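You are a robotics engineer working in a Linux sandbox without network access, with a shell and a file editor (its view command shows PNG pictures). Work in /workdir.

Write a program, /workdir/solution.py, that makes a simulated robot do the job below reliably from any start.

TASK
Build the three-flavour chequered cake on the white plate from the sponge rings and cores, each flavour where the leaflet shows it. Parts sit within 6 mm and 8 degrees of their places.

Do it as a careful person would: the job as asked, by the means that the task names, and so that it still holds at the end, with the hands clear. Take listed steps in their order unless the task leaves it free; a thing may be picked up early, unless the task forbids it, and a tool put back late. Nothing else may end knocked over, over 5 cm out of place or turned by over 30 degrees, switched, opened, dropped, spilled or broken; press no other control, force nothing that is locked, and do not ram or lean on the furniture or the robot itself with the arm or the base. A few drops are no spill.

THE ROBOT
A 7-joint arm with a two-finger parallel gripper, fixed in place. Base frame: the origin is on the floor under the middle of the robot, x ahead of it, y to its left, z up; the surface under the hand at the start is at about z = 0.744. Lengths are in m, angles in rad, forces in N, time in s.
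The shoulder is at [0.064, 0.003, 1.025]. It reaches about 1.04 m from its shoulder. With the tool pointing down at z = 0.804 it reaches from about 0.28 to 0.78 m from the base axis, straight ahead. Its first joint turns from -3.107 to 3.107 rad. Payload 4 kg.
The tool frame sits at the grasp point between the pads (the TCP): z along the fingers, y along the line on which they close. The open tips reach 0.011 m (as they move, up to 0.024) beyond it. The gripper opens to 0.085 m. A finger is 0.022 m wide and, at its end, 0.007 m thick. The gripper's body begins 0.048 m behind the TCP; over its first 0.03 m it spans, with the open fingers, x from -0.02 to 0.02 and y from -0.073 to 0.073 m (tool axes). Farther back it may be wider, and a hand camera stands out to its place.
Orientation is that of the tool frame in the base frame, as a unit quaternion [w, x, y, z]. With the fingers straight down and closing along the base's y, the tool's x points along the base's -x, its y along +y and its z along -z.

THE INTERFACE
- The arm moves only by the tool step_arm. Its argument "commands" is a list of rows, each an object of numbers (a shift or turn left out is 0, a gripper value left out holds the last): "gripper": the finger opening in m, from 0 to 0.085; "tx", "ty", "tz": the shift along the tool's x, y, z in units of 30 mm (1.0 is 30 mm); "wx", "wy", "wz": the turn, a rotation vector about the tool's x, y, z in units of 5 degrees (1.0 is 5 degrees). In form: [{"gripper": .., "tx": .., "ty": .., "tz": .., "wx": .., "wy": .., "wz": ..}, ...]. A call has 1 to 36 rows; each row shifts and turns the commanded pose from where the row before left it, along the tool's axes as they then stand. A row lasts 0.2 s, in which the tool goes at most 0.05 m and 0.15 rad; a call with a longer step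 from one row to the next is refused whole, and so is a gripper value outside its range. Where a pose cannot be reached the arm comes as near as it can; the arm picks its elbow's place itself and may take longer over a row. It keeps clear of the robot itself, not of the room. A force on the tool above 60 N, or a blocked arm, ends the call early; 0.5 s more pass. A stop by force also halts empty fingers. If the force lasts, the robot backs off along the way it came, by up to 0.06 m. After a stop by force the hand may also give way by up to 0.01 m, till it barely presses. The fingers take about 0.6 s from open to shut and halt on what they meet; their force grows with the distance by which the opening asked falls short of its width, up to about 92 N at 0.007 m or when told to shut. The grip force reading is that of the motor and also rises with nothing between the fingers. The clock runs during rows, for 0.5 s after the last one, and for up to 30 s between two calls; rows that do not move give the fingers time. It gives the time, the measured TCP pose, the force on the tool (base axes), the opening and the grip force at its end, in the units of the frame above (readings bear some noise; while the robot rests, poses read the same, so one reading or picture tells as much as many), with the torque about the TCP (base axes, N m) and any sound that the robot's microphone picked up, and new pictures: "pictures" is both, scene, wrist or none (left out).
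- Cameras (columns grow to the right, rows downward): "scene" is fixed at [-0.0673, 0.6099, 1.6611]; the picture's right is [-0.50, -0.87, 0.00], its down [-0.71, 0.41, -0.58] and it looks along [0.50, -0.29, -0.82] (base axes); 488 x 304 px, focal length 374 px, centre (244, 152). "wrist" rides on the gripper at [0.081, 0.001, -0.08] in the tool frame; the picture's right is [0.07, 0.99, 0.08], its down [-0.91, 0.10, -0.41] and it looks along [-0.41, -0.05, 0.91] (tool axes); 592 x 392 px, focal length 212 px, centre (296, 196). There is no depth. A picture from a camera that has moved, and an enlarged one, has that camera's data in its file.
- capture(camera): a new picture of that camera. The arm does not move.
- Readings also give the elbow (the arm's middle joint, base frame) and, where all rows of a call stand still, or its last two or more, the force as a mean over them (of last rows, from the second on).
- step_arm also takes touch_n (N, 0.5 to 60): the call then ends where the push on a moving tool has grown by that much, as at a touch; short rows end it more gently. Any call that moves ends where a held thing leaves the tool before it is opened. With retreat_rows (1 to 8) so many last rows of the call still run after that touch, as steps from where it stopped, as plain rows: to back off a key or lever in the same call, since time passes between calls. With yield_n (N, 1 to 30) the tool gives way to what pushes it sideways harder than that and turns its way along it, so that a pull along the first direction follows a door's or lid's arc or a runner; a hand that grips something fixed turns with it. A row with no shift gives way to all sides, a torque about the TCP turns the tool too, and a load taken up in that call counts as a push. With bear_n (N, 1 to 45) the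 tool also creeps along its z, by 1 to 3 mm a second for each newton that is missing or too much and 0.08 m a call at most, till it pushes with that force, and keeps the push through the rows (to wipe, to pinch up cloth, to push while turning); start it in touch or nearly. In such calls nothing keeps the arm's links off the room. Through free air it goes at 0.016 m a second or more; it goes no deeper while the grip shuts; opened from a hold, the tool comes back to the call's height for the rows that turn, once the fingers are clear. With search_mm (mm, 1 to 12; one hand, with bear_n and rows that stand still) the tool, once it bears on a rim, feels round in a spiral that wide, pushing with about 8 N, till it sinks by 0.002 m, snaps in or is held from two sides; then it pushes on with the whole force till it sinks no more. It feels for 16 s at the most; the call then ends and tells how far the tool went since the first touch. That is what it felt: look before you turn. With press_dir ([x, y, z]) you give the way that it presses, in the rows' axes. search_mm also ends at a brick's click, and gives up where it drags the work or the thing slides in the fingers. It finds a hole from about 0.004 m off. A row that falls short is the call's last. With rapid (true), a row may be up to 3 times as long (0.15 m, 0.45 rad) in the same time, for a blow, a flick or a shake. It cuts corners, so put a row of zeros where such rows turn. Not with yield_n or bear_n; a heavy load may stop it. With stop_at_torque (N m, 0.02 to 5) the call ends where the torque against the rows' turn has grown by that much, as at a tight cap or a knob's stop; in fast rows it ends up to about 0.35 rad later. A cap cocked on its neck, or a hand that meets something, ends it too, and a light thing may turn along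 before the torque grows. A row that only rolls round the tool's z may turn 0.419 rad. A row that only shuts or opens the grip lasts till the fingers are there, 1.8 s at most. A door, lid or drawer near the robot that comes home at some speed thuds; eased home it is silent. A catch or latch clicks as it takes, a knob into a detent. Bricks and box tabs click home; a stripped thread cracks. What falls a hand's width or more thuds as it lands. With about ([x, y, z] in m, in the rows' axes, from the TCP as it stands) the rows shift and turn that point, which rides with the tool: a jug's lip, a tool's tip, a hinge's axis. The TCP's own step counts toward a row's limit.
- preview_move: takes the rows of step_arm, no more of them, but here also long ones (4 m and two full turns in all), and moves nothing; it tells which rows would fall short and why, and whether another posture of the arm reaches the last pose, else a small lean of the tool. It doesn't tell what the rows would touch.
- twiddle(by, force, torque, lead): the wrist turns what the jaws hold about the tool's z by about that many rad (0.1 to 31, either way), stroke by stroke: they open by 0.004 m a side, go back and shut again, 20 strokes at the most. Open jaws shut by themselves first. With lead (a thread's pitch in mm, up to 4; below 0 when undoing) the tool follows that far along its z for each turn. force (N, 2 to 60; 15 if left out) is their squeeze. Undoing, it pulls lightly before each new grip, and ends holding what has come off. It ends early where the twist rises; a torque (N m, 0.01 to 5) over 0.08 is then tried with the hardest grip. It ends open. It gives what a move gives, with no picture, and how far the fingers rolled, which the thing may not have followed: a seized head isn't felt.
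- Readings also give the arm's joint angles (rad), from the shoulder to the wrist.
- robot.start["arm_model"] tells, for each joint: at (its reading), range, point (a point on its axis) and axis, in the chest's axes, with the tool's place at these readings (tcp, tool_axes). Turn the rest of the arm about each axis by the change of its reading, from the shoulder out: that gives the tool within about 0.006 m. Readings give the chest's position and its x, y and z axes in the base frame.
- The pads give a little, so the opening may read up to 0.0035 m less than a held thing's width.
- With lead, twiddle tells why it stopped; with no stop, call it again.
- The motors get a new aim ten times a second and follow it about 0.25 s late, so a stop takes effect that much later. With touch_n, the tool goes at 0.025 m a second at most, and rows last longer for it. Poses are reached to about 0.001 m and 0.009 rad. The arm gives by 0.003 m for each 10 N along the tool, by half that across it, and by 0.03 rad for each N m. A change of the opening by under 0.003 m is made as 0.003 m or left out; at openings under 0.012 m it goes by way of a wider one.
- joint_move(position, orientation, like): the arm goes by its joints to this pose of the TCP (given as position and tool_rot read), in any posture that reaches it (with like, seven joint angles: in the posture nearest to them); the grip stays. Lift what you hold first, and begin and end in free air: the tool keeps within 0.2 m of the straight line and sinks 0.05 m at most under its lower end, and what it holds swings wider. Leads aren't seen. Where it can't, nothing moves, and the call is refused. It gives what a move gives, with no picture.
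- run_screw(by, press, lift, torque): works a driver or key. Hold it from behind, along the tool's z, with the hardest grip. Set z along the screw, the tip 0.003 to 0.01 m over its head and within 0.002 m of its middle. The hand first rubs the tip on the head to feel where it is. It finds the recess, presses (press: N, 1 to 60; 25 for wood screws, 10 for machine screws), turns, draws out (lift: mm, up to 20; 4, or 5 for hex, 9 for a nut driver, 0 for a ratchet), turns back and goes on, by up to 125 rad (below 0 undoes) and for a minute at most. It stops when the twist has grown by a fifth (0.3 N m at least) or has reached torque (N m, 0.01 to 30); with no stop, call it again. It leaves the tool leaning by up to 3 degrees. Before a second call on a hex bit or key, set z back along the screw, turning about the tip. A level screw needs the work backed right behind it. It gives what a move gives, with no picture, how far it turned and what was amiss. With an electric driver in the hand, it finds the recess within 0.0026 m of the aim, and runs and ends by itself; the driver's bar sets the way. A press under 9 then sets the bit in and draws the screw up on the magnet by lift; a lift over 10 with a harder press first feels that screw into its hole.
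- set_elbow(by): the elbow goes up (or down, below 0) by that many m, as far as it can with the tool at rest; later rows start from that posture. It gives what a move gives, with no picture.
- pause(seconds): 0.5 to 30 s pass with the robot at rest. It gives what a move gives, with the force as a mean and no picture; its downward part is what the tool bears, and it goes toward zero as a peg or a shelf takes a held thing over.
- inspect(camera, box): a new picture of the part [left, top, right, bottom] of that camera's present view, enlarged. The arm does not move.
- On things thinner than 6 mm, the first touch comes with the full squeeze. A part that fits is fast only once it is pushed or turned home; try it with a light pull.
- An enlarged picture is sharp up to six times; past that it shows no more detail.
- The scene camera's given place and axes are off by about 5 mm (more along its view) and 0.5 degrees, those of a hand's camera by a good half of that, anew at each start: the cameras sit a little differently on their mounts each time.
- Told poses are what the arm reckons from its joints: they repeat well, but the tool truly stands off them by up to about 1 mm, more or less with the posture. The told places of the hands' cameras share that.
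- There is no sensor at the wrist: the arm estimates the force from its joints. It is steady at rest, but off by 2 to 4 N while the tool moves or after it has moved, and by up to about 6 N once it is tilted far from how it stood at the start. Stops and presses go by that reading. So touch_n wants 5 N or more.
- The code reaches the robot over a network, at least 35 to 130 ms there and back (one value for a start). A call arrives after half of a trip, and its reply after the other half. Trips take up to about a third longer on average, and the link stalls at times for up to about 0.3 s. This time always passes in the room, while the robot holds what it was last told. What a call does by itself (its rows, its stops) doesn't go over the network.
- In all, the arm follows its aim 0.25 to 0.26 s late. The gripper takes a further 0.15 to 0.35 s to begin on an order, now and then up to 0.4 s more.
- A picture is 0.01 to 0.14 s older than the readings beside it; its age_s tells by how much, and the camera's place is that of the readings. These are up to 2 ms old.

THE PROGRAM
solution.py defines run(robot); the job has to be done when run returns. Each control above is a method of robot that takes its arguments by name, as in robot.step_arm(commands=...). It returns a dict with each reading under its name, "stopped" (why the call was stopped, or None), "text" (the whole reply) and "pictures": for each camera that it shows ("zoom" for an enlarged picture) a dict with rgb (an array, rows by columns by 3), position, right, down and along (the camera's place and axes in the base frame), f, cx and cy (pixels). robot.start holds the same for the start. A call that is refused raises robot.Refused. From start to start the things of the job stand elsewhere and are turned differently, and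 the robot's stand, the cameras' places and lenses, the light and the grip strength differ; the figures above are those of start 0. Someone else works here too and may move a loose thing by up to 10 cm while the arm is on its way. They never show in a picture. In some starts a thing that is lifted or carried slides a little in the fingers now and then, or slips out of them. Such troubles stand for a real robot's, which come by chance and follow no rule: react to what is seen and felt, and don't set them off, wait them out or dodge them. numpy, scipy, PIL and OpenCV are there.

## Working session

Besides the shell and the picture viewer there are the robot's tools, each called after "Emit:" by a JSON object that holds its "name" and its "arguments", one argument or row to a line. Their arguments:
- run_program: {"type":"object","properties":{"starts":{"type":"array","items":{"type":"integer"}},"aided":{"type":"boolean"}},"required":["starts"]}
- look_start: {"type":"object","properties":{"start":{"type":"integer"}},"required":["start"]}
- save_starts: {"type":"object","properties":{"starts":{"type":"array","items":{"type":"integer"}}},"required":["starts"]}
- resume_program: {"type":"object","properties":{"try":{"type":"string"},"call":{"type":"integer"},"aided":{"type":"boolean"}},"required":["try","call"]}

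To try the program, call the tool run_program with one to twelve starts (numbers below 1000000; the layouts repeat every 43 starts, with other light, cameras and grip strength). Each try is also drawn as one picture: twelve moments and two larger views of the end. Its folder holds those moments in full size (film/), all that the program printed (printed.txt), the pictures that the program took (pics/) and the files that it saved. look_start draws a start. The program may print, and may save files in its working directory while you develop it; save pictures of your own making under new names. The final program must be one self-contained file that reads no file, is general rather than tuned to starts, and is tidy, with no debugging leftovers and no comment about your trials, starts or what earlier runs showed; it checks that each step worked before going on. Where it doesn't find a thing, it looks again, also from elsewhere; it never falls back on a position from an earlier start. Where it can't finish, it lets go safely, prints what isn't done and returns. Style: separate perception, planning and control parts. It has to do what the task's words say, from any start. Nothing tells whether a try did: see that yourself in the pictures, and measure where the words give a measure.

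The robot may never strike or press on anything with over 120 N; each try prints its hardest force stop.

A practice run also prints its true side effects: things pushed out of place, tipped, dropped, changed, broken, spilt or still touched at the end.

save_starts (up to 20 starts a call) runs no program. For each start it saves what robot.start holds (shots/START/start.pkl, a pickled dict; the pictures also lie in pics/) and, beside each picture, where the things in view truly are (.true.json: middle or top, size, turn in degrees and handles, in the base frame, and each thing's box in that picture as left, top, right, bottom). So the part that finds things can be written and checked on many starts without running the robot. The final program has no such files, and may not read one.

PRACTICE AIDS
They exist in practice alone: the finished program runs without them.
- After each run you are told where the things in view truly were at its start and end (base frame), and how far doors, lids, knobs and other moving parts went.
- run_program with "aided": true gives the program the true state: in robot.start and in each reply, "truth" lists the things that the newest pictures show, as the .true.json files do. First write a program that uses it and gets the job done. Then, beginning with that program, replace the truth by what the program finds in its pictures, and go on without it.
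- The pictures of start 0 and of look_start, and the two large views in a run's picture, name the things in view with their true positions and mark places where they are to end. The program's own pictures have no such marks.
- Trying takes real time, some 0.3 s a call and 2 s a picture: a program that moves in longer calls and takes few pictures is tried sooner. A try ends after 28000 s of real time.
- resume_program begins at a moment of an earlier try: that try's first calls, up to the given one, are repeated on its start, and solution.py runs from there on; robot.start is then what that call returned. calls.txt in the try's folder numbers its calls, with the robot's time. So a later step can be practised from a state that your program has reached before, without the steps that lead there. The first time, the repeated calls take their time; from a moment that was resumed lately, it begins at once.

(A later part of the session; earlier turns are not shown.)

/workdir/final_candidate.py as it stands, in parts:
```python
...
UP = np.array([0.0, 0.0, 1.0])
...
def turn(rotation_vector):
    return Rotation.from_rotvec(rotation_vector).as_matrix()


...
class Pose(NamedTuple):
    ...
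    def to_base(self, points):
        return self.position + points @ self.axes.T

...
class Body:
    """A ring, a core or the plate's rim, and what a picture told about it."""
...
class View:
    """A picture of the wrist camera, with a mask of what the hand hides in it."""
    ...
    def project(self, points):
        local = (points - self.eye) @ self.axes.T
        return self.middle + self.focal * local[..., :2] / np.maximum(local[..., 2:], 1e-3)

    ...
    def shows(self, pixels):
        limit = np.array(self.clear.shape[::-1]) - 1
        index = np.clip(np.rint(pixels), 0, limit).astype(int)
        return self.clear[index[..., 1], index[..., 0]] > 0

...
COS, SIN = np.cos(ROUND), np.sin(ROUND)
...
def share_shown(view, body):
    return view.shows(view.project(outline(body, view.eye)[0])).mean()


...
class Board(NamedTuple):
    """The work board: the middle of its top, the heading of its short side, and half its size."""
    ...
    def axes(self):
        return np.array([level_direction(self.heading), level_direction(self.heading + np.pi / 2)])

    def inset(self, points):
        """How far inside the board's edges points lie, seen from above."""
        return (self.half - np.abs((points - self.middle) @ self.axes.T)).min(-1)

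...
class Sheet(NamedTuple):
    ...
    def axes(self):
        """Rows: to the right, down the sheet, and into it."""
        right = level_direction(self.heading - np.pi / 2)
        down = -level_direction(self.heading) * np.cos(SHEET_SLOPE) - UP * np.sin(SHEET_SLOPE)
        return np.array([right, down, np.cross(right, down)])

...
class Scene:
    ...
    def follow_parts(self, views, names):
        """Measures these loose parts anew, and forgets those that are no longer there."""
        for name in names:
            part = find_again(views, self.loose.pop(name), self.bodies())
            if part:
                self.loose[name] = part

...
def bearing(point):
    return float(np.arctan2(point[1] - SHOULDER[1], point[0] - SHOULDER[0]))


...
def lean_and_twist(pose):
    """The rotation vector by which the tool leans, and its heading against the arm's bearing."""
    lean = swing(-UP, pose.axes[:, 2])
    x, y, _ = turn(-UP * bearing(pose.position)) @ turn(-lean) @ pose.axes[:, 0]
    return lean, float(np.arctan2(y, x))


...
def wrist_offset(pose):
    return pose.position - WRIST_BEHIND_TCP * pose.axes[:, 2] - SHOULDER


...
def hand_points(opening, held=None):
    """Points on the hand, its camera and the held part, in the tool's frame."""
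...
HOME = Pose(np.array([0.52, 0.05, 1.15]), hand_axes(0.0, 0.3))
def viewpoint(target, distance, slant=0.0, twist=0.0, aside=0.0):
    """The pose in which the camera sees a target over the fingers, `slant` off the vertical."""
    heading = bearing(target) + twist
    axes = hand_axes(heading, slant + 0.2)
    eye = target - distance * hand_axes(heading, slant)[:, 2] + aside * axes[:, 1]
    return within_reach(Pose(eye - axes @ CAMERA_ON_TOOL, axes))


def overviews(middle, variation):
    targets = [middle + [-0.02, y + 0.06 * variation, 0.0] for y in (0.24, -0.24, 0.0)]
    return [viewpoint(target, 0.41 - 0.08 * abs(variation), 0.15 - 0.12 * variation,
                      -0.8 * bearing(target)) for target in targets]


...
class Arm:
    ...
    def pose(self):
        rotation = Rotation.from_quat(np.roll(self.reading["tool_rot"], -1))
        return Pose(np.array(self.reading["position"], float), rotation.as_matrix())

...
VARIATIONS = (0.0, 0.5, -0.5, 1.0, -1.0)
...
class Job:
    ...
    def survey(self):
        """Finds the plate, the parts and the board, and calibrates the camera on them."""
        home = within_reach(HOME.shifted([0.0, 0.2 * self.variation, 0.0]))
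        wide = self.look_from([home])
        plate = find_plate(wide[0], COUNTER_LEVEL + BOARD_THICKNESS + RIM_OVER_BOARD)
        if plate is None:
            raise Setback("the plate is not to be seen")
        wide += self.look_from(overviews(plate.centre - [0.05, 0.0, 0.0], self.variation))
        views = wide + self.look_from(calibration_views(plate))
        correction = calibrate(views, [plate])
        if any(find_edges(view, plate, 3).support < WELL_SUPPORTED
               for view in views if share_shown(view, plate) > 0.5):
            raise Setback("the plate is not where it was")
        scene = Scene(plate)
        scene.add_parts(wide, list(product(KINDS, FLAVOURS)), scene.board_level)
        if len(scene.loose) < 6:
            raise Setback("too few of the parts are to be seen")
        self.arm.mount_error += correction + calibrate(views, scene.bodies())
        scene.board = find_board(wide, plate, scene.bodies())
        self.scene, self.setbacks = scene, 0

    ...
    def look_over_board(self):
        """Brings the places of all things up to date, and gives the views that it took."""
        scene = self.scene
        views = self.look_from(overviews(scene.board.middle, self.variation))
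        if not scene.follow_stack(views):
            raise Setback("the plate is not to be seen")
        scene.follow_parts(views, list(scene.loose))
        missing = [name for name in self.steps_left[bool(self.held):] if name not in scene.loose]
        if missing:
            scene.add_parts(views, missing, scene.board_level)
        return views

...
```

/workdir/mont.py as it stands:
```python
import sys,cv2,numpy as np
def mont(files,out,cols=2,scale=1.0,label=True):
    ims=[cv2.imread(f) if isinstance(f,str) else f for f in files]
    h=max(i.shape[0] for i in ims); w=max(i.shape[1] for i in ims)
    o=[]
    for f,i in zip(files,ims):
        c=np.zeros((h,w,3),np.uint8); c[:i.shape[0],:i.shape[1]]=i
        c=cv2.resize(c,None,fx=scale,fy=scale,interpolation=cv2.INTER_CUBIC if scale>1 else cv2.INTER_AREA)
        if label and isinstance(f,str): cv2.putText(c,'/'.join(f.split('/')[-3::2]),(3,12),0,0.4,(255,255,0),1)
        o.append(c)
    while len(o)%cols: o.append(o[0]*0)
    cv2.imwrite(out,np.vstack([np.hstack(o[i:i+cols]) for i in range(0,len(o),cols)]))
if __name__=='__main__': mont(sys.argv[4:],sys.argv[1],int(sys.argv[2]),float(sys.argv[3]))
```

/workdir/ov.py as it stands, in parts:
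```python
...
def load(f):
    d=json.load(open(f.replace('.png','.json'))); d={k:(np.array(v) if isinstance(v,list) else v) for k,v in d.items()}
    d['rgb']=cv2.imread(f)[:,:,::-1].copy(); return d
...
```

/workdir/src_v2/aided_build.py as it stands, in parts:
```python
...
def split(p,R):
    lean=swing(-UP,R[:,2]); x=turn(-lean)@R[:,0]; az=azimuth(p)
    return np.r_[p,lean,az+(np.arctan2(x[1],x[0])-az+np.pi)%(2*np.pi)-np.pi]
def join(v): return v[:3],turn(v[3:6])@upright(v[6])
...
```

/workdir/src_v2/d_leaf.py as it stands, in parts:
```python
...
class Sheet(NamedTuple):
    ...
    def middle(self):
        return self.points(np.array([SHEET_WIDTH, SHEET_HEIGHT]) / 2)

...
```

View /workdir/v/s42b.png

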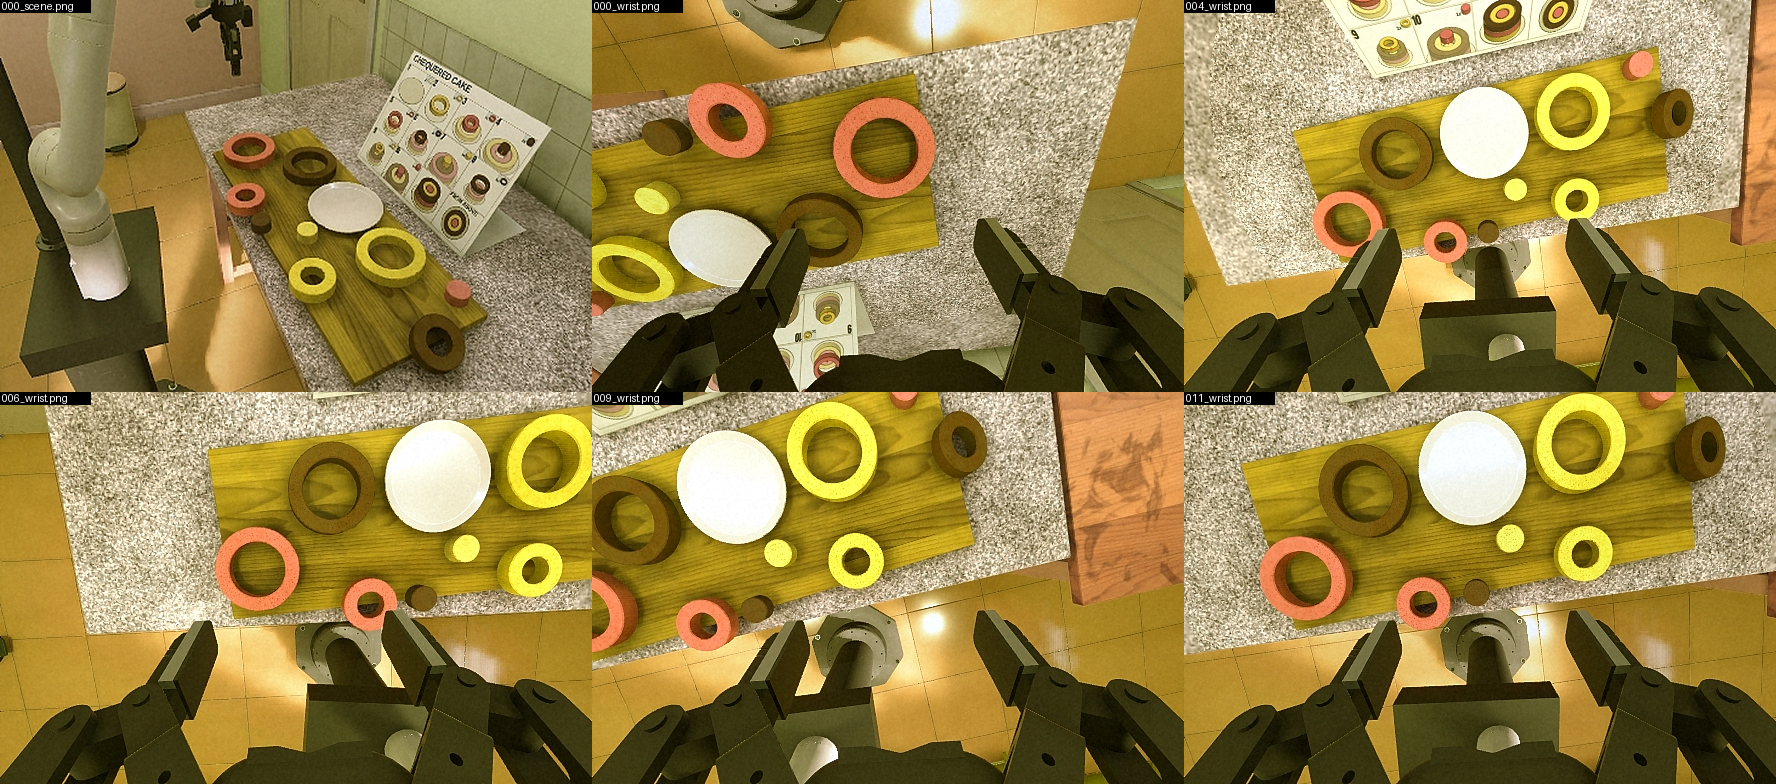

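```bash
cd /workdir && md5sum solution.py && python3 - <<'E'
import json,glob,pickle
import numpy as np
from scipy.spatial.transform import Rotation as R
for t in json.load(open('shots/0/pics/000_scene.true.json'))['things']: print('  ',t)
T=[]
for d in glob.glob('shots/*'):
    s=pickle.load(open(d+'/start.pkl','rb'));p=s['pictures']['wrist']
    A=R.from_quat(np.roll(s['tool_rot'],-1)).as_matrix()
    al=np.array(p['along'])@A; ri=np.array(p['right'])@A; e=(np.array(p['position'])-s['position'])@A
    T.append([np.arctan2(-al[0],al[2]),al[1],ri[0],p['f'],*e,*p['rgb'].shape[:2]])
T=np.array(T);np.set_printoptions(precision=3,suppress=True)
print(np.percentile(T,[0,5,50,95,100],axis=0))
top=np.arctan(196/T[:,3])-T[:,0];print(np.percentile(top,[0,5,50,95,100]), np.arctan(196/229.1)-0.497)
E
cat ov.py | head -60; cat surv.py | head -60
```

```text
127e2f983acc8aca2495279159de9456  solution.py
   {'name': 'cake plate', 'centre': [0.555, 0.298, 0.768], 'size': [0.167, 0.167, 0.014], 'yaw': -67.0, 'tilt': 0, 'foot_top_z': [0.761, 0.775], 'box': [202, 115, 258, 159]}
   {'name': 'large cocoa sponge ring', 'centre': [0.512, 0.462, 0.773], 'size': [0.134, 0.134, 0.024], 'yaw': -126.0, 'tilt': 0, 'foot_top_z': [0.761, 0.785], 'box': [162, 148, 211, 192]}
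   {'name': 'small lemon sponge ring', 'centre': [0.35, 0.498, 0.773], 'size': [0.088, 0.086, 0.024], 'yaw': -166.0, 'tilt': 0, 'foot_top_z': [0.761, 0.785], 'box': [183, 204, 218, 239]}
   {'name': 'cherry sponge core', 'centre': [0.338, 0.286, 0.773], 'size': [0.043, 0.042, 0.024], 'yaw': -62.0, 'tilt': 0, 'foot_top_z': [0.761, 0.785], 'box': [264, 180, 281, 198]}
   {'name': 'large lemon sponge ring', 'centre': [0.574, 0.104, 0.773], 'size': [0.134, 0.134, 0.024], 'yaw': 72.0, 'tilt': 0, 'foot_top_z': [0.761, 0.785], 'box': [260, 90, 303, 126]}
   {'name': 'small cherry sponge ring', 'centre': [0.512, -0.043, 0.773], 'size': [0.088, 0.086, 0.024], 'yaw': 98.0, 'tilt': 0, 'foot_top_z': [0.761, 0.785], 'box': [316, 91, 345, 116]}
   {'name': 'cocoa sponge core', 'centre': [0.413, 0.338, 0.773], 'size': [0.043, 0.042, 0.024], 'yaw': 136.0, 'tilt': 0, 'foot_top_z': [0.761, 0.785], 'box': [234, 168, 250, 185]}
   {'name': 'large cherry sponge ring', 'centre': [0.414, 0.655, 0.773], 'size': [0.134, 0.134, 0.024], 'yaw': 39.0, 'tilt': 0, 'foot_top_z': [0.761, 0.785], 'box': [105, 204, 161, 257]}
   {'name': 'small cocoa sponge ring', 'centre': [0.396, -0.021, 0.773], 'size': [0.088, 0.086, 0.024], 'yaw': -170.0, 'tilt': 0, 'foot_top_z': [0.761, 0.785], 'box': [332, 117, 363, 144]}
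   {'name': 'lemon sponge core', 'centre': [0.683, -0.001, 0.773], 'size': [0.043, 0.042, 0.024], 'yaw': 122.0, 'tilt': 0, 'foot_top_z': [0.761, 0.785], 'box': [283, 69, 296, 82]}
   {'name': 'olive work board', 'centre': [0.479, 0.286, 0.752], 'size': [0.754, 0.3, 0.017], 'yaw': -80.0, 'tilt': 0, 'foot_top_z': [0.744, 0.761], 'box': [107, 71, 368, 279]}
[[  0.357  -0.069  -0.109 180.5     0.073  -0.006  -0.086 392.    592.   ]
 [  0.371  -0.055  -0.09  182.8     0.075  -0.005  -0.085 392.    592.   ]
 [  0.444   0.008   0.013 205.2     0.08    0.     -0.082 392.    592.   ]
 [  0.521   0.063   0.09  227.02    0.084   0.006  -0.079 392.    592.   ]
 [  0.532   0.071   0.112 228.9     0.086   0.007  -0.078 392.    592.   ]]
[0.205 0.224 0.317 0.419 0.444] 0.21069091966453868
import json,cv2,numpy as np
from mont import mont
def load(f):
    d=json.load(open(f.replace('.png','.json'))); d={k:(np.array(v) if isinstance(v,list) else v) for k,v in d.items()}
    d['rgb']=cv2.imread(f)[:,:,::-1].copy(); return d
def proj(d,P):
    Q=(P-d['position'])@np.array([d['right'],d['down'],d['along']]).T
    return Q[...,:2]/Q[...,2:]*d['f']+[d['cx']-.5,d['cy']-.5]
def rect(d,c,half=0.08,res=0.0003):
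    g=np.arange(-half,half,res); X,Y=np.meshgrid(g,-g)
    uv=proj(d,np.dstack([X+c[0],Y+c[1],X*0+c[2]])).astype('f4')
    return cv2.remap(d['rgb'][:,:,::-1].copy(),uv,None,cv2.INTER_CUBIC)
if __name__=='__main__':
    o=[]
    for n,c,rs in [('008',[.413,.338,.824],[.0215]),('019',[.338,.286,.825],[.0215]),('031',[.683,-.001,.785],[.0215]),('054',[.513,.464,.824],[.067,.0455]),('065',[.351,.502,.817],[.044,.023]),('077',[.514,-.042,.826],[.044,.023])]:
        d=load(f'runs/004_start0/pics/{n}_wrist.png'); im=rect(d,c)
        for r in rs: cv2.circle(im,(267,267),int(r/0.0003),(255,0,0),1)
        o.append(im)
    mont(o,'v/a.png',3,0.9)
from dev import *
part,sun=int(sys.argv[1]),int(sys.argv[2]); rng=np.random.default_rng(part+10*sun); par=None
look0=Arm.look
def look(s):
    global par
    v=look0(s)
    if sun: v,par=sunny(v,rng,0.77,np.array([.6,0,0]),par=par)
    return v
Arm.look=look
ds=sorted(sum((glob.glob(f'runs/{r}_*') for r in sys.argv[3].split(',')),[]))[part::2]; ok=0
for d in ds:
    par=None; rb=Replay(d,19); job=Job(rb); job.arm.unwind(); t=time.time()
    try: job.survey()
    except (Setback,Done) as e: print(d,repr(e)); continue
    bad=[(b.name,((b.centre-tbody(rb.T,tname(b)).centre)*1e3).round().tolist(),round(b.support,2)) for b in job.scene.bodies() if np.linalg.norm(b.centre-tbody(rb.T,tname(b)).centre)>.003]
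    miss=[n for n in product(KINDS,FLAVOURS) if n not in job.scene.loose]; B=rb.T['olive work board']; be=level_distance(job.scene.board.middle,np.array(B['centre']))
    if bad or miss or be>.01: print(d,'%.0fs'%(time.time()-t),bad,miss,'board %.0f'%(be*1e3),flush=True)
    else: ok+=1
print(ok,len(ds))
```

```bash
cd /workdir && cat > cover.py <<'E'
import json,glob,pickle,sys
import numpy as np
exec(''.join(open(f).read() for f in sorted(glob.glob('src/[a-h]_*.py'))))
M=[];B={}
for d in sorted(glob.glob('shots/*')):
    s=pickle.load(open(d+'/start.pkl','rb'));p=s['pictures']['wrist']
    A=Rotation.from_quat(np.roll(s['tool_rot'],-1)).as_matrix()
    M.append(((np.array(p['position'])-s['position'])@A,np.array([p['right'],p['down'],p['along']])@A,p['f']))
    for t in json.load(open(d+'/pics/000_scene.true.json'))['things']:
        if 'board' in t['name']:
            h=(np.radians(t['yaw'])+np.pi)%np.pi-np.pi/2
            B[d]=Board(np.r_[t['centre'][:2],t['foot_top_z'][1]],h,np.array(t['size'][1::-1])/2)
B=list(B.values())
Z=np.zeros((392,592,3),np.uint8)
def view(m,pose):
    ax=m[1]@pose.axes.T
    return View(dict(rgb=Z,position=pose.to_base(m[0]),right=ax[0],down=ax[1],along=ax[2],f=m[2],cx=296,cy=196),pose,0.085,np.zeros(6))
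def covered(m,b,poses):
    g=np.array(list(product(np.linspace(-.25,.25,21),np.linspace(-.48,.48,33))))
    P=b.middle+g@b.axes+UP*.025
    ring=0.02*np.c_[COS,SIN,0*COS][::10]
    n=sum(v.shows(v.project(P[:,None]+ring)).all(1) for v in (view(m,p) for p in poses))
    return n>1,b.inset(P),g
def test(name,f,N=500):
    rng=np.random.default_rng(0);R=[]
    for _ in range(N):
        m=M[rng.integers(len(M))];b=B[rng.integers(len(B))]
        C=[covered(m,b,f(b,v)) for v in VARIATIONS];ins=C[0][1];g=C[0][2];U=np.logical_or.accumulate([c[0] for c in C])
        on=ins>=-0.001; wide=g[:,0]>-0.21
        R.append([U[0][on].mean(),U[2][on].mean(),U[0][wide].mean(),U[2][wide].mean(),U[4][wide].mean(),min(c[0][ins>0.06].mean() for c in C)])
    R=np.array(R);print(name,'mean',R.mean(0).round(3),'min',R.min(0).round(3),flush=True)
if __name__=='__main__':
    print(np.percentile([[*b.middle,np.degrees(b.heading),*b.half] for b in B],[0,50,100],axis=0).round(3))
    test('now',lambda b,v:overviews(b.middle,v))
    for x0,dx,dist in ((-0.02,.1,.41),(0,.1,.41),(0.01,.1,.41),(0,.1,.44),(0.0,.14,.41),(0.02,.12,.44)):
        def f(b,v):
            T=[b.middle+np.array([x0+dx*v,y+0.06*v])@b.axes for y in (0.24,-0.24,0)]
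            return [viewpoint(t,dist,0.15,b.heading-0.8*bearing(t)) for t in T]
        test((x0,dx,dist),f,250)
E
python3 cover.py
```

```text
[[  0.479  -0.174   0.747 -17.      0.144   0.36 ]
 [  0.593   0.058   0.756  -3.      0.15    0.376]
 [  0.681   0.286   0.768  14.      0.154   0.389]]
now mean [0.988 0.988 0.816 0.821 0.823 0.978] min [0.902 0.902 0.611 0.612 0.614 0.857]
(-0.02, 0.1, 0.41) mean [0.994 1.    0.822 0.93  0.978 0.947] min [0.902 0.994 0.635 0.759 0.868 0.687]
(0, 0.1, 0.41) mean [0.999 1.    0.842 0.955 0.985 0.969] min [0.957 1.    0.646 0.793 0.896 0.755]
(0.01, 0.1, 0.41) mean [0.998 1.    0.847 0.961 0.987 0.967] min [0.972 1.    0.659 0.81  0.92  0.85 ]
(0, 0.1, 0.44) mean [1.    1.    0.9   0.979 0.995 0.986] min [0.978 1.    0.721 0.86  0.946 0.871]
(0.0, 0.14, 0.41) mean [0.999 1.    0.842 0.97  0.987 0.846] min [0.957 1.    0.646 0.834 0.917 0.565]
(0.02, 0.12, 0.44) mean [0.998 1.    0.91  0.992 0.997 0.937] min [0.975 1.    0.737 0.912 0.96  0.823]
```

```bash
cd /workdir && sed -n 70,130p src/d_leaf.py; cat > cover2.py <<'E'
from cover import *
def new(b,v,dist=.44):
    T=[b.middle+np.array([0.1*v,y+0.06*v])@b.axes for y in (0.24,-0.24,0)]
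    return [viewpoint(t,dist,0.15,b.heading-0.8*bearing(t)) for t in T]
held=Body('large ring',np.array([0,0,0.012]),1.0,-UP)
for name,f in (('now',lambda b,v:overviews(b.middle,v)),('new',new)):
    for v in VARIATIONS:
        R=[]
        for b in B:
            for p in f(b,v):
                P=p.to_base(hand_points(0.085,held))
                R.append([P[:,2].min()-b.middle[2],((P-b.middle)@b.axes[0]).max(),np.linalg.norm(wrist_offset(p)),abs(lean_and_twist(p)[1]),np.hypot(*wrist_offset(p)[:2])])
        R=np.array(R);print(name,v,R.min(0).round(3),R.max(0).round(3))
print(np.linalg.norm(wrist_offset(HOME)),np.hypot(*wrist_offset(HOME)[:2]))
E
python3 cover2.py
python3 - <<'E'
from PIL import Image, ImageDraw
import glob
for s in (36,37,39):
    f=sorted(glob.glob(f'/workdir/runs/040_start{s}/pics/*_wrist.png'))[10:]
    W,H=222,147;n=9
    m=Image.new('RGB',(W*n,H*(-(-len(f)//n))))
    for i,p in enumerate(f):
        im=Image.open(p).resize((W,H),Image.LANCZOS);d=ImageDraw.Draw(im);d.rectangle([0,0,24,12],fill='black');d.text((2,0),p.split('/')[-1][:3],fill='white')
        m.paste(im,((i%n)*W,(i//n)*H))
    m.save(f'/workdir/v/all{s}.png');print(s,len(f),m.size)
E
```

```text
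def match_sheet(view, template, middle, heading, margin):
    """The best place for the sheet in the plane through `middle`, up to `margin` to a side."""
    plane = Sheet(middle, heading)
    half_width, half_height = SHEET_WIDTH / 2 + margin, SHEET_HEIGHT / 2 + 0.02
    spots = np.dstack(np.meshgrid(np.arange(-half_width, half_width, SHEET_CELL),
                                  np.arange(-half_height, half_height, SHEET_CELL)))
    blue = cv2.GaussianBlur(view.sample(view.project(plane.points(spots)))[..., 2], (0, 0), 1.0)
    paper = cv2.blur(cv2.morphologyEx(blue, cv2.MORPH_CLOSE, np.ones((41, 41))), (9, 9))
    scores = cv2.matchTemplate(1 - (blue + 5) / (paper + 5), template, cv2.TM_CCOEFF_NORMED)
    _, match, _, (column, row) = cv2.minMaxLoc(scores)
    return Sheet(plane.points(spots[row, column]), heading, match)


def find_sheet(view, plate, counter_level):
    """The leaflet, which stands on the counter somewhere behind the plate, or None."""
    template = sheet_template()
    middle = np.r_[plate.centre[:2] + [0.26, 0],
                   counter_level + SHEET_HEIGHT / 2 * np.sin(SHEET_SLOPE)]
    heading = 0.0
    for count, depth_step, heading_step, margin in ((6, 0.03, 0.09, 0.32), (2, 0.01, 0.035, 0.03),
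                                                    (2, 0.004, 0.015, 0.02)):
        steps = range(-count, count + 1)
        sheet = max((match_sheet(view, template, middle + [i * depth_step, 0, 0],
                                 heading + j * heading_step, margin)
                     for i, j in product(steps, steps)), key=lambda found: found.match)
        middle, heading = sheet.middle, sheet.heading
    return sheet if sheet.match > 0.65 else None


def ink_misfit(shade, flavour):
    """How unlike the flavour's ink a shade is; sunlight pales the ink once the paper is white."""
    gains = np.geomspace(0.6, 3.0, 40)
    gaps = np.minimum(np.outer(gains, INKS[flavour]), 1) - shade
    spreads = shade[0] * np.array([0.045, 0.045, 0.1])
    return np.min(((gaps / spreads) ** 2).sum(1) + (np.log(gains) / 0.3) ** 2)


def read_recipe(view, sheet):
    """The kind and flavour of each of the nine steps, or None where the colours are unclear."""
    shades = []
    for step, (down, half_width, half_height) in enumerate(STEP_DRAWINGS):
        drawing = panel_spot(step + 1, 0, down) + 0.78 * np.c_[half_width * COS, half_height * SIN]
        margin = panel_spot(step + 1, 0, 0.045) + np.c_[0.044 * COS, 0.036 * SIN]
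        ink, paper = (colours_at(view, pixels[view.shows(pixels)])
                      for pixels in view.project(sheet.points(np.array([drawing, margin]))))
        if min(len(ink), len(paper)) < 0.6 * len(ROUND):
            return None
        shades.append((np.median(ink, axis=0) + 1) / (np.percentile(paper, 75, axis=0) + 1))
    orders = []
    for first in range(len(KINDS)):  # each kind of part comes once in each flavour
        (least, order), (next_least, _), *_ = sorted(
            (sum(map(ink_misfit, shades[first::len(KINDS)], order)), order)
            for order in permutations(FLAVOURS))
        if next_least < least + 5:
            return None
        orders.append(order)
    return [name for layer in zip(*orders) for name in zip(KINDS, layer)]


now 0.0 [ 0.256 -0.072  0.379  0.012  0.188] [0.256 0.053 0.634 0.864 0.543]
now 0.5 [ 0.226 -0.054  0.381  0.024  0.233] [0.226 0.073 0.658 0.856 0.59 ]
now -0.5 [ 0.207 -0.092  0.317  0.012  0.157] [0.207 0.046 0.609 0.857 0.544]
now 1.0 [ 0.194 -0.041  0.387  0.     0.276] [0.194 0.097 0.69  0.853 0.638]
now -1.0 [ 0.157 -0.108  0.28   0.004  0.146] [0.174 0.043 0.593 0.841 0.551]
new 0.0 [ 0.286 -0.017  0.432  0.004  0.244] [ 0.286 -0.002  0.635  0.702  0.525]
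new 0.5 [0.286 0.033 0.457 0.    0.292] [0.286 0.047 0.683 0.677 0.581]
new -0.5 [ 0.286 -0.068  0.402  0.003  0.194] [ 0.286 -0.052  0.59   0.731  0.469]
new 1.0 [0.279 0.083 0.485 0.008 0.334] [0.286 0.097 0.72  0.657 0.628]
new -1.0 [ 0.286 -0.118  0.378  0.006  0.137] [ 0.286 -0.101  0.569  0.773  0.444]
0.5615051087936279 0.3719128243448985
36 66 (1998, 1176)
37 73 (1998, 1323)
39 68 (1998, 1176)
```

View /workdir/v/all36.png

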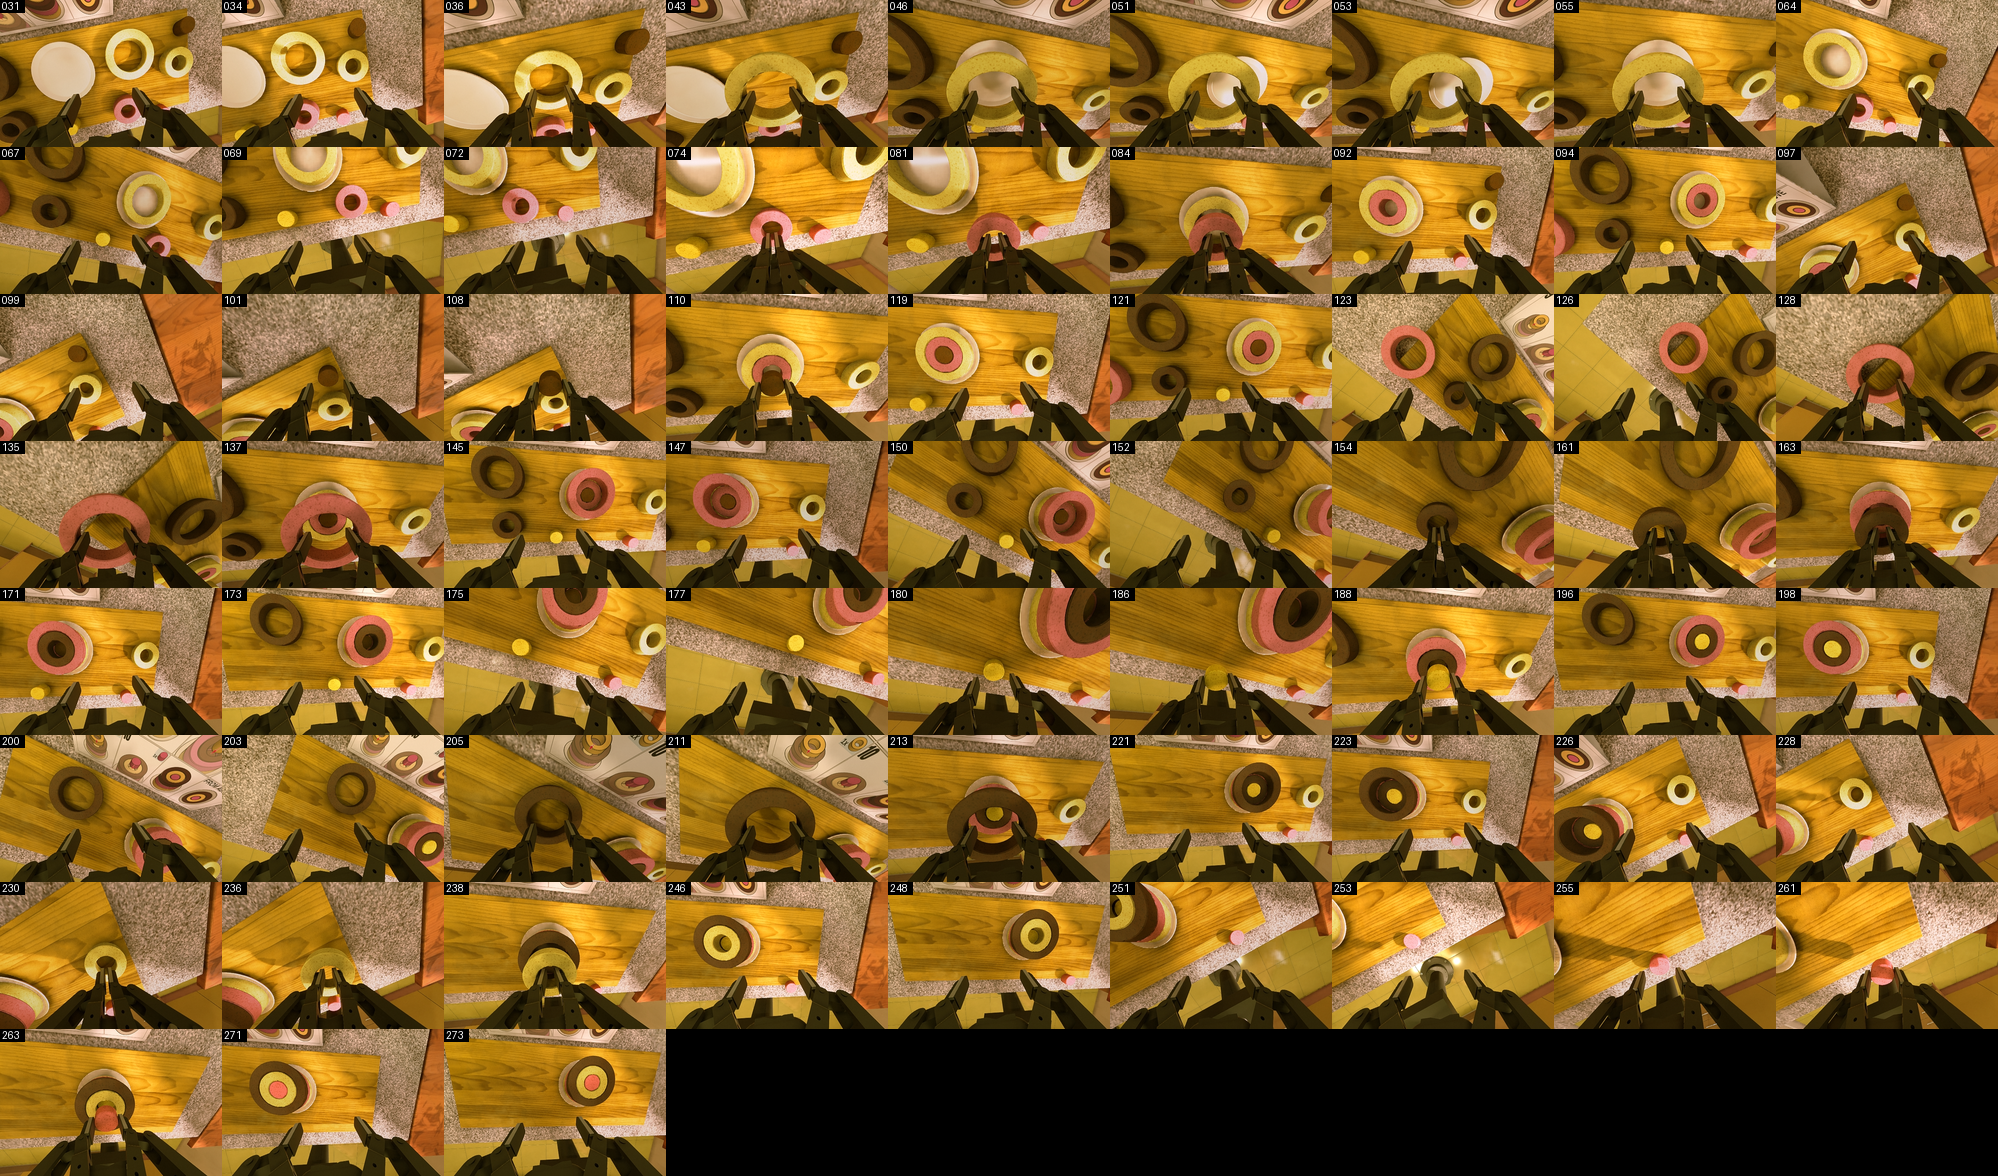

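View /workdir/v/all37.png

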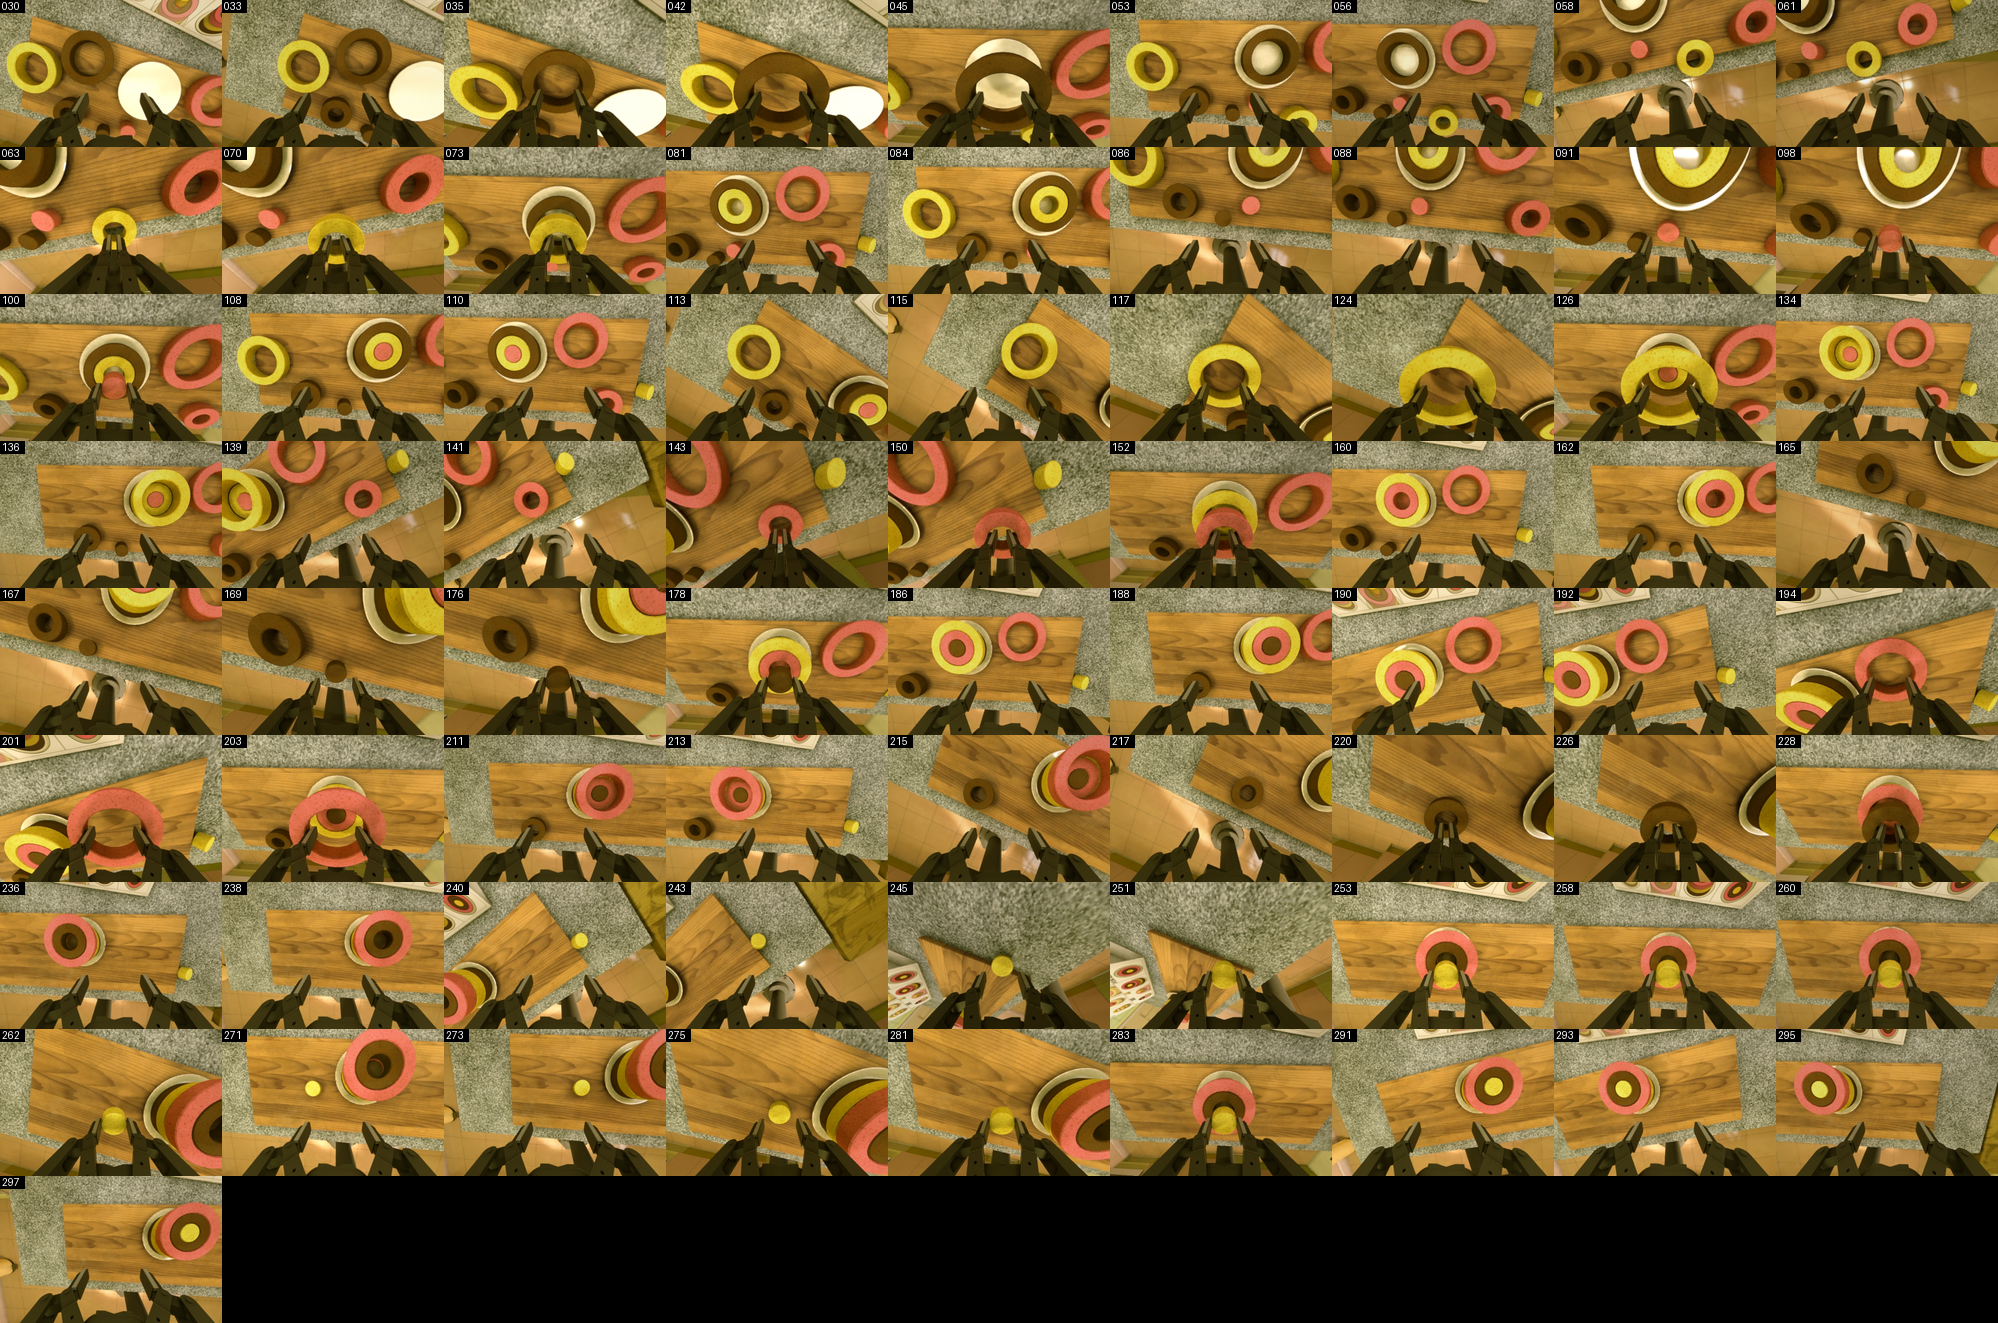

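View /workdir/v/all39.png

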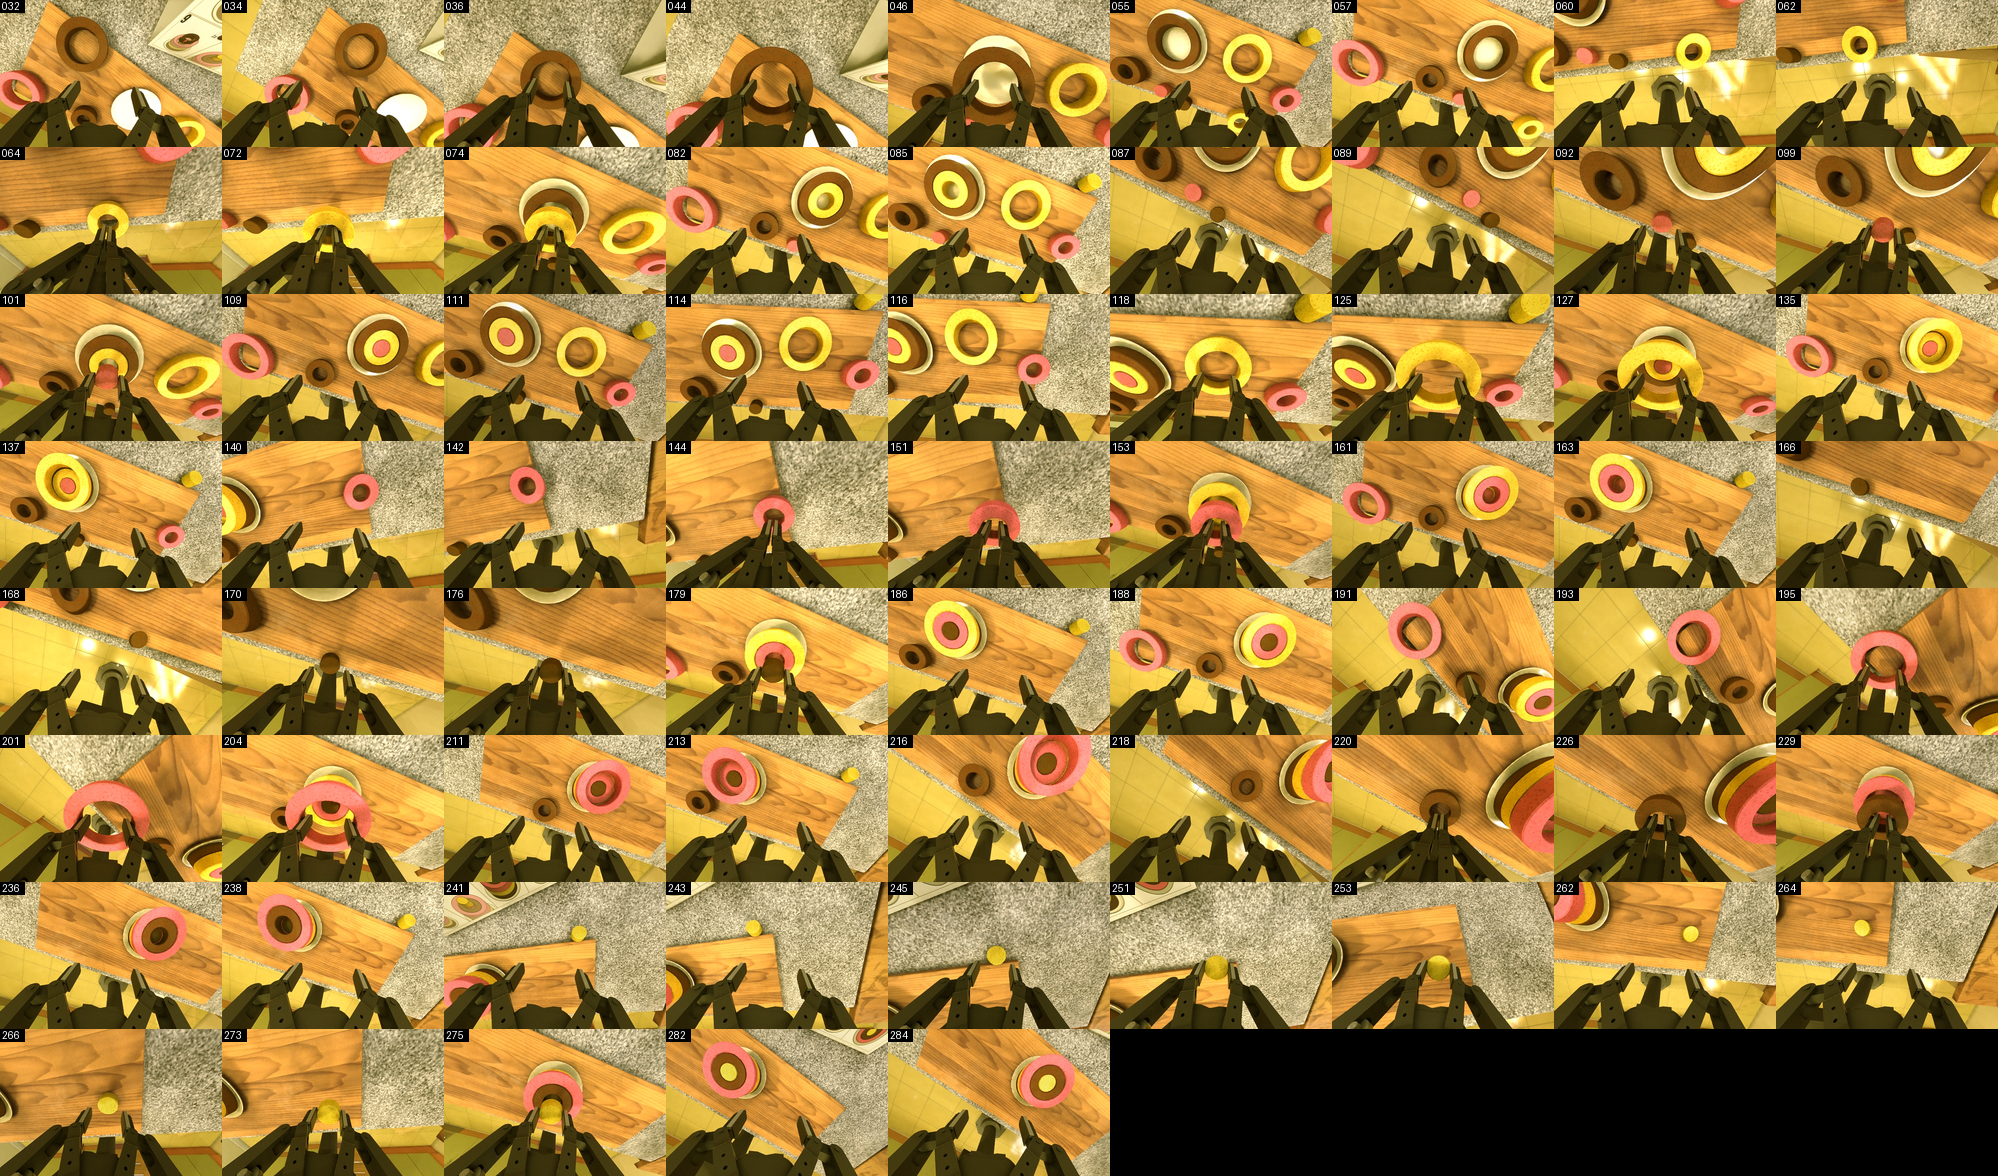

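```bash
cd /workdir && md5sum solution.py && grep -n "overviews" src/[a-h]_*.py && ls -d src_v* && { [ -d src_v3 ] || cp -r src src_v3; } && python3 - <<'E'
def sub(f,a,b):
    s=open(f).read(); assert s.count(a)==1,(f,a); open(f,'w').write(s.replace(a,b))
sub('src/f_plan.py','''def overviews(middle, variation):
    targets = [middle + [-0.02, y + 0.06 * variation, 0.0] for y in (0.24, -0.24, 0.0)]
    return [viewpoint(target, 0.41 - 0.08 * abs(variation), 0.15 - 0.12 * variation,
                      -0.8 * bearing(target)) for target in targets]
''','''def overviews(middle, heading, variation):
    """Three views along the board; their variations take in the counter round its edges."""
    targets = [middle + turn(UP * heading) @ [0.1 * variation, y + 0.06 * variation, 0.0]
               for y in (0.24, -0.24, 0.0)]
    return [viewpoint(target, 0.44, 0.15 + 0.1 * variation, heading - 0.8 * bearing(target))
            for target in targets]
''')
sub('src/h_job.py','overviews(plate.centre - [0.05, 0.0, 0.0], self.variation)','overviews(plate.centre - [0.05, 0.0, 0.0], 0.0, self.variation)')
sub('src/h_job.py','''overviews(scene.board.middle, self.variation))
''','''overviews(scene.board.middle, scene.board.heading, self.variation))
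''')
sub('src/h_job.py','''        scene.follow_parts(views, list(scene.loose))
''','''        scene.follow_parts(views, [name for name, part in scene.loose.items()
                                   if any(share_shown(view, part) > 0.5 for view in views)])
''')
E
./mk.sh; python3 unused.py; diff final_candidate.py solution.py
cat > cover2.py <<'E'
from cover import *
f=lambda b,v:overviews(b.middle,b.heading,v)
test('new',f,400)
held=Body('large ring',np.array([0,0,0.012]),1.0,-UP)
for v in VARIATIONS:
    R=[]
    for b in B:
        for p in f(b,v):
            P=p.to_base(hand_points(0.085,held))
            R.append([P[:,2].min()-b.middle[2],((P-b.middle)@b.axes[0]).max(),np.linalg.norm(wrist_offset(p)),abs(lean_and_twist(p)[1]),np.hypot(*wrist_offset(p)[:2])])
    R=np.array(R);print(v,R.min(0).round(3),R.max(0).round(3))
E
python3 cover2.py
```

```text
127e2f983acc8aca2495279159de9456  solution.py
src/f_plan.py:139:def overviews(middle, variation):
src/h_job.py:144:        wide += self.look_from(overviews(plate.centre - [0.05, 0.0, 0.0], self.variation))
src/h_job.py:171:        views = self.look_from(overviews(scene.board.middle, self.variation))
src_v1
src_v2
1779 solution.py
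unused ['__init__', 'run']
unused attrs []
undefined {'reason', 'setback'}
1147,1150c1147,1152
< def overviews(middle, variation):
<     targets = [middle + [-0.02, y + 0.06 * variation, 0.0] for y in (0.24, -0.24, 0.0)]
<     return [viewpoint(target, 0.41 - 0.08 * abs(variation), 0.15 - 0.12 * variation,
<                       -0.8 * bearing(target)) for target in targets]
---
> def overviews(middle, heading, variation):
>     """Three views along the board; their variations take in the counter round its edges."""
>     targets = [middle + turn(UP * heading) @ [0.1 * variation, y + 0.06 * variation, 0.0]
>                for y in (0.24, -0.24, 0.0)]
>     return [viewpoint(target, 0.44, 0.15 + 0.1 * variation, heading - 0.8 * bearing(target))
>             for target in targets]
1551c1553
<         wide += self.look_from(overviews(plate.centre - [0.05, 0.0, 0.0], self.variation))
---
>         wide += self.look_from(overviews(plate.centre - [0.05, 0.0, 0.0], 0.0, self.variation))
1578c1580
<         views = self.look_from(overviews(scene.board.middle, self.variation))
---
>         views = self.look_from(overviews(scene.board.middle, scene.board.heading, self.variation))
1581c1583,1584
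<         scene.follow_parts(views, list(scene.loose))
---
>         scene.follow_parts(views, [name for name, part in scene.loose.items()
>                                    if any(share_shown(view, part) > 0.5 for view in views)])
new mean [1.    1.    0.902 0.983 0.996 0.98 ] min [0.973 1.    0.721 0.863 0.944 0.83 ]
0.0 [ 0.286 -0.017  0.432  0.004  0.244] [ 0.286 -0.002  0.635  0.702  0.525]
0.5 [0.277 0.011 0.43  0.    0.261] [0.277 0.026 0.656 0.694 0.557]
-0.5 [ 0.294 -0.046  0.425  0.003  0.223] [ 0.294 -0.031  0.615  0.711  0.492]
1.0 [0.267 0.04  0.426 0.008 0.274] [0.267 0.055 0.677 0.686 0.591]
-1.0 [ 0.301 -0.074  0.42   0.006  0.198] [ 0.301 -0.059  0.623  0.722  0.497]
```

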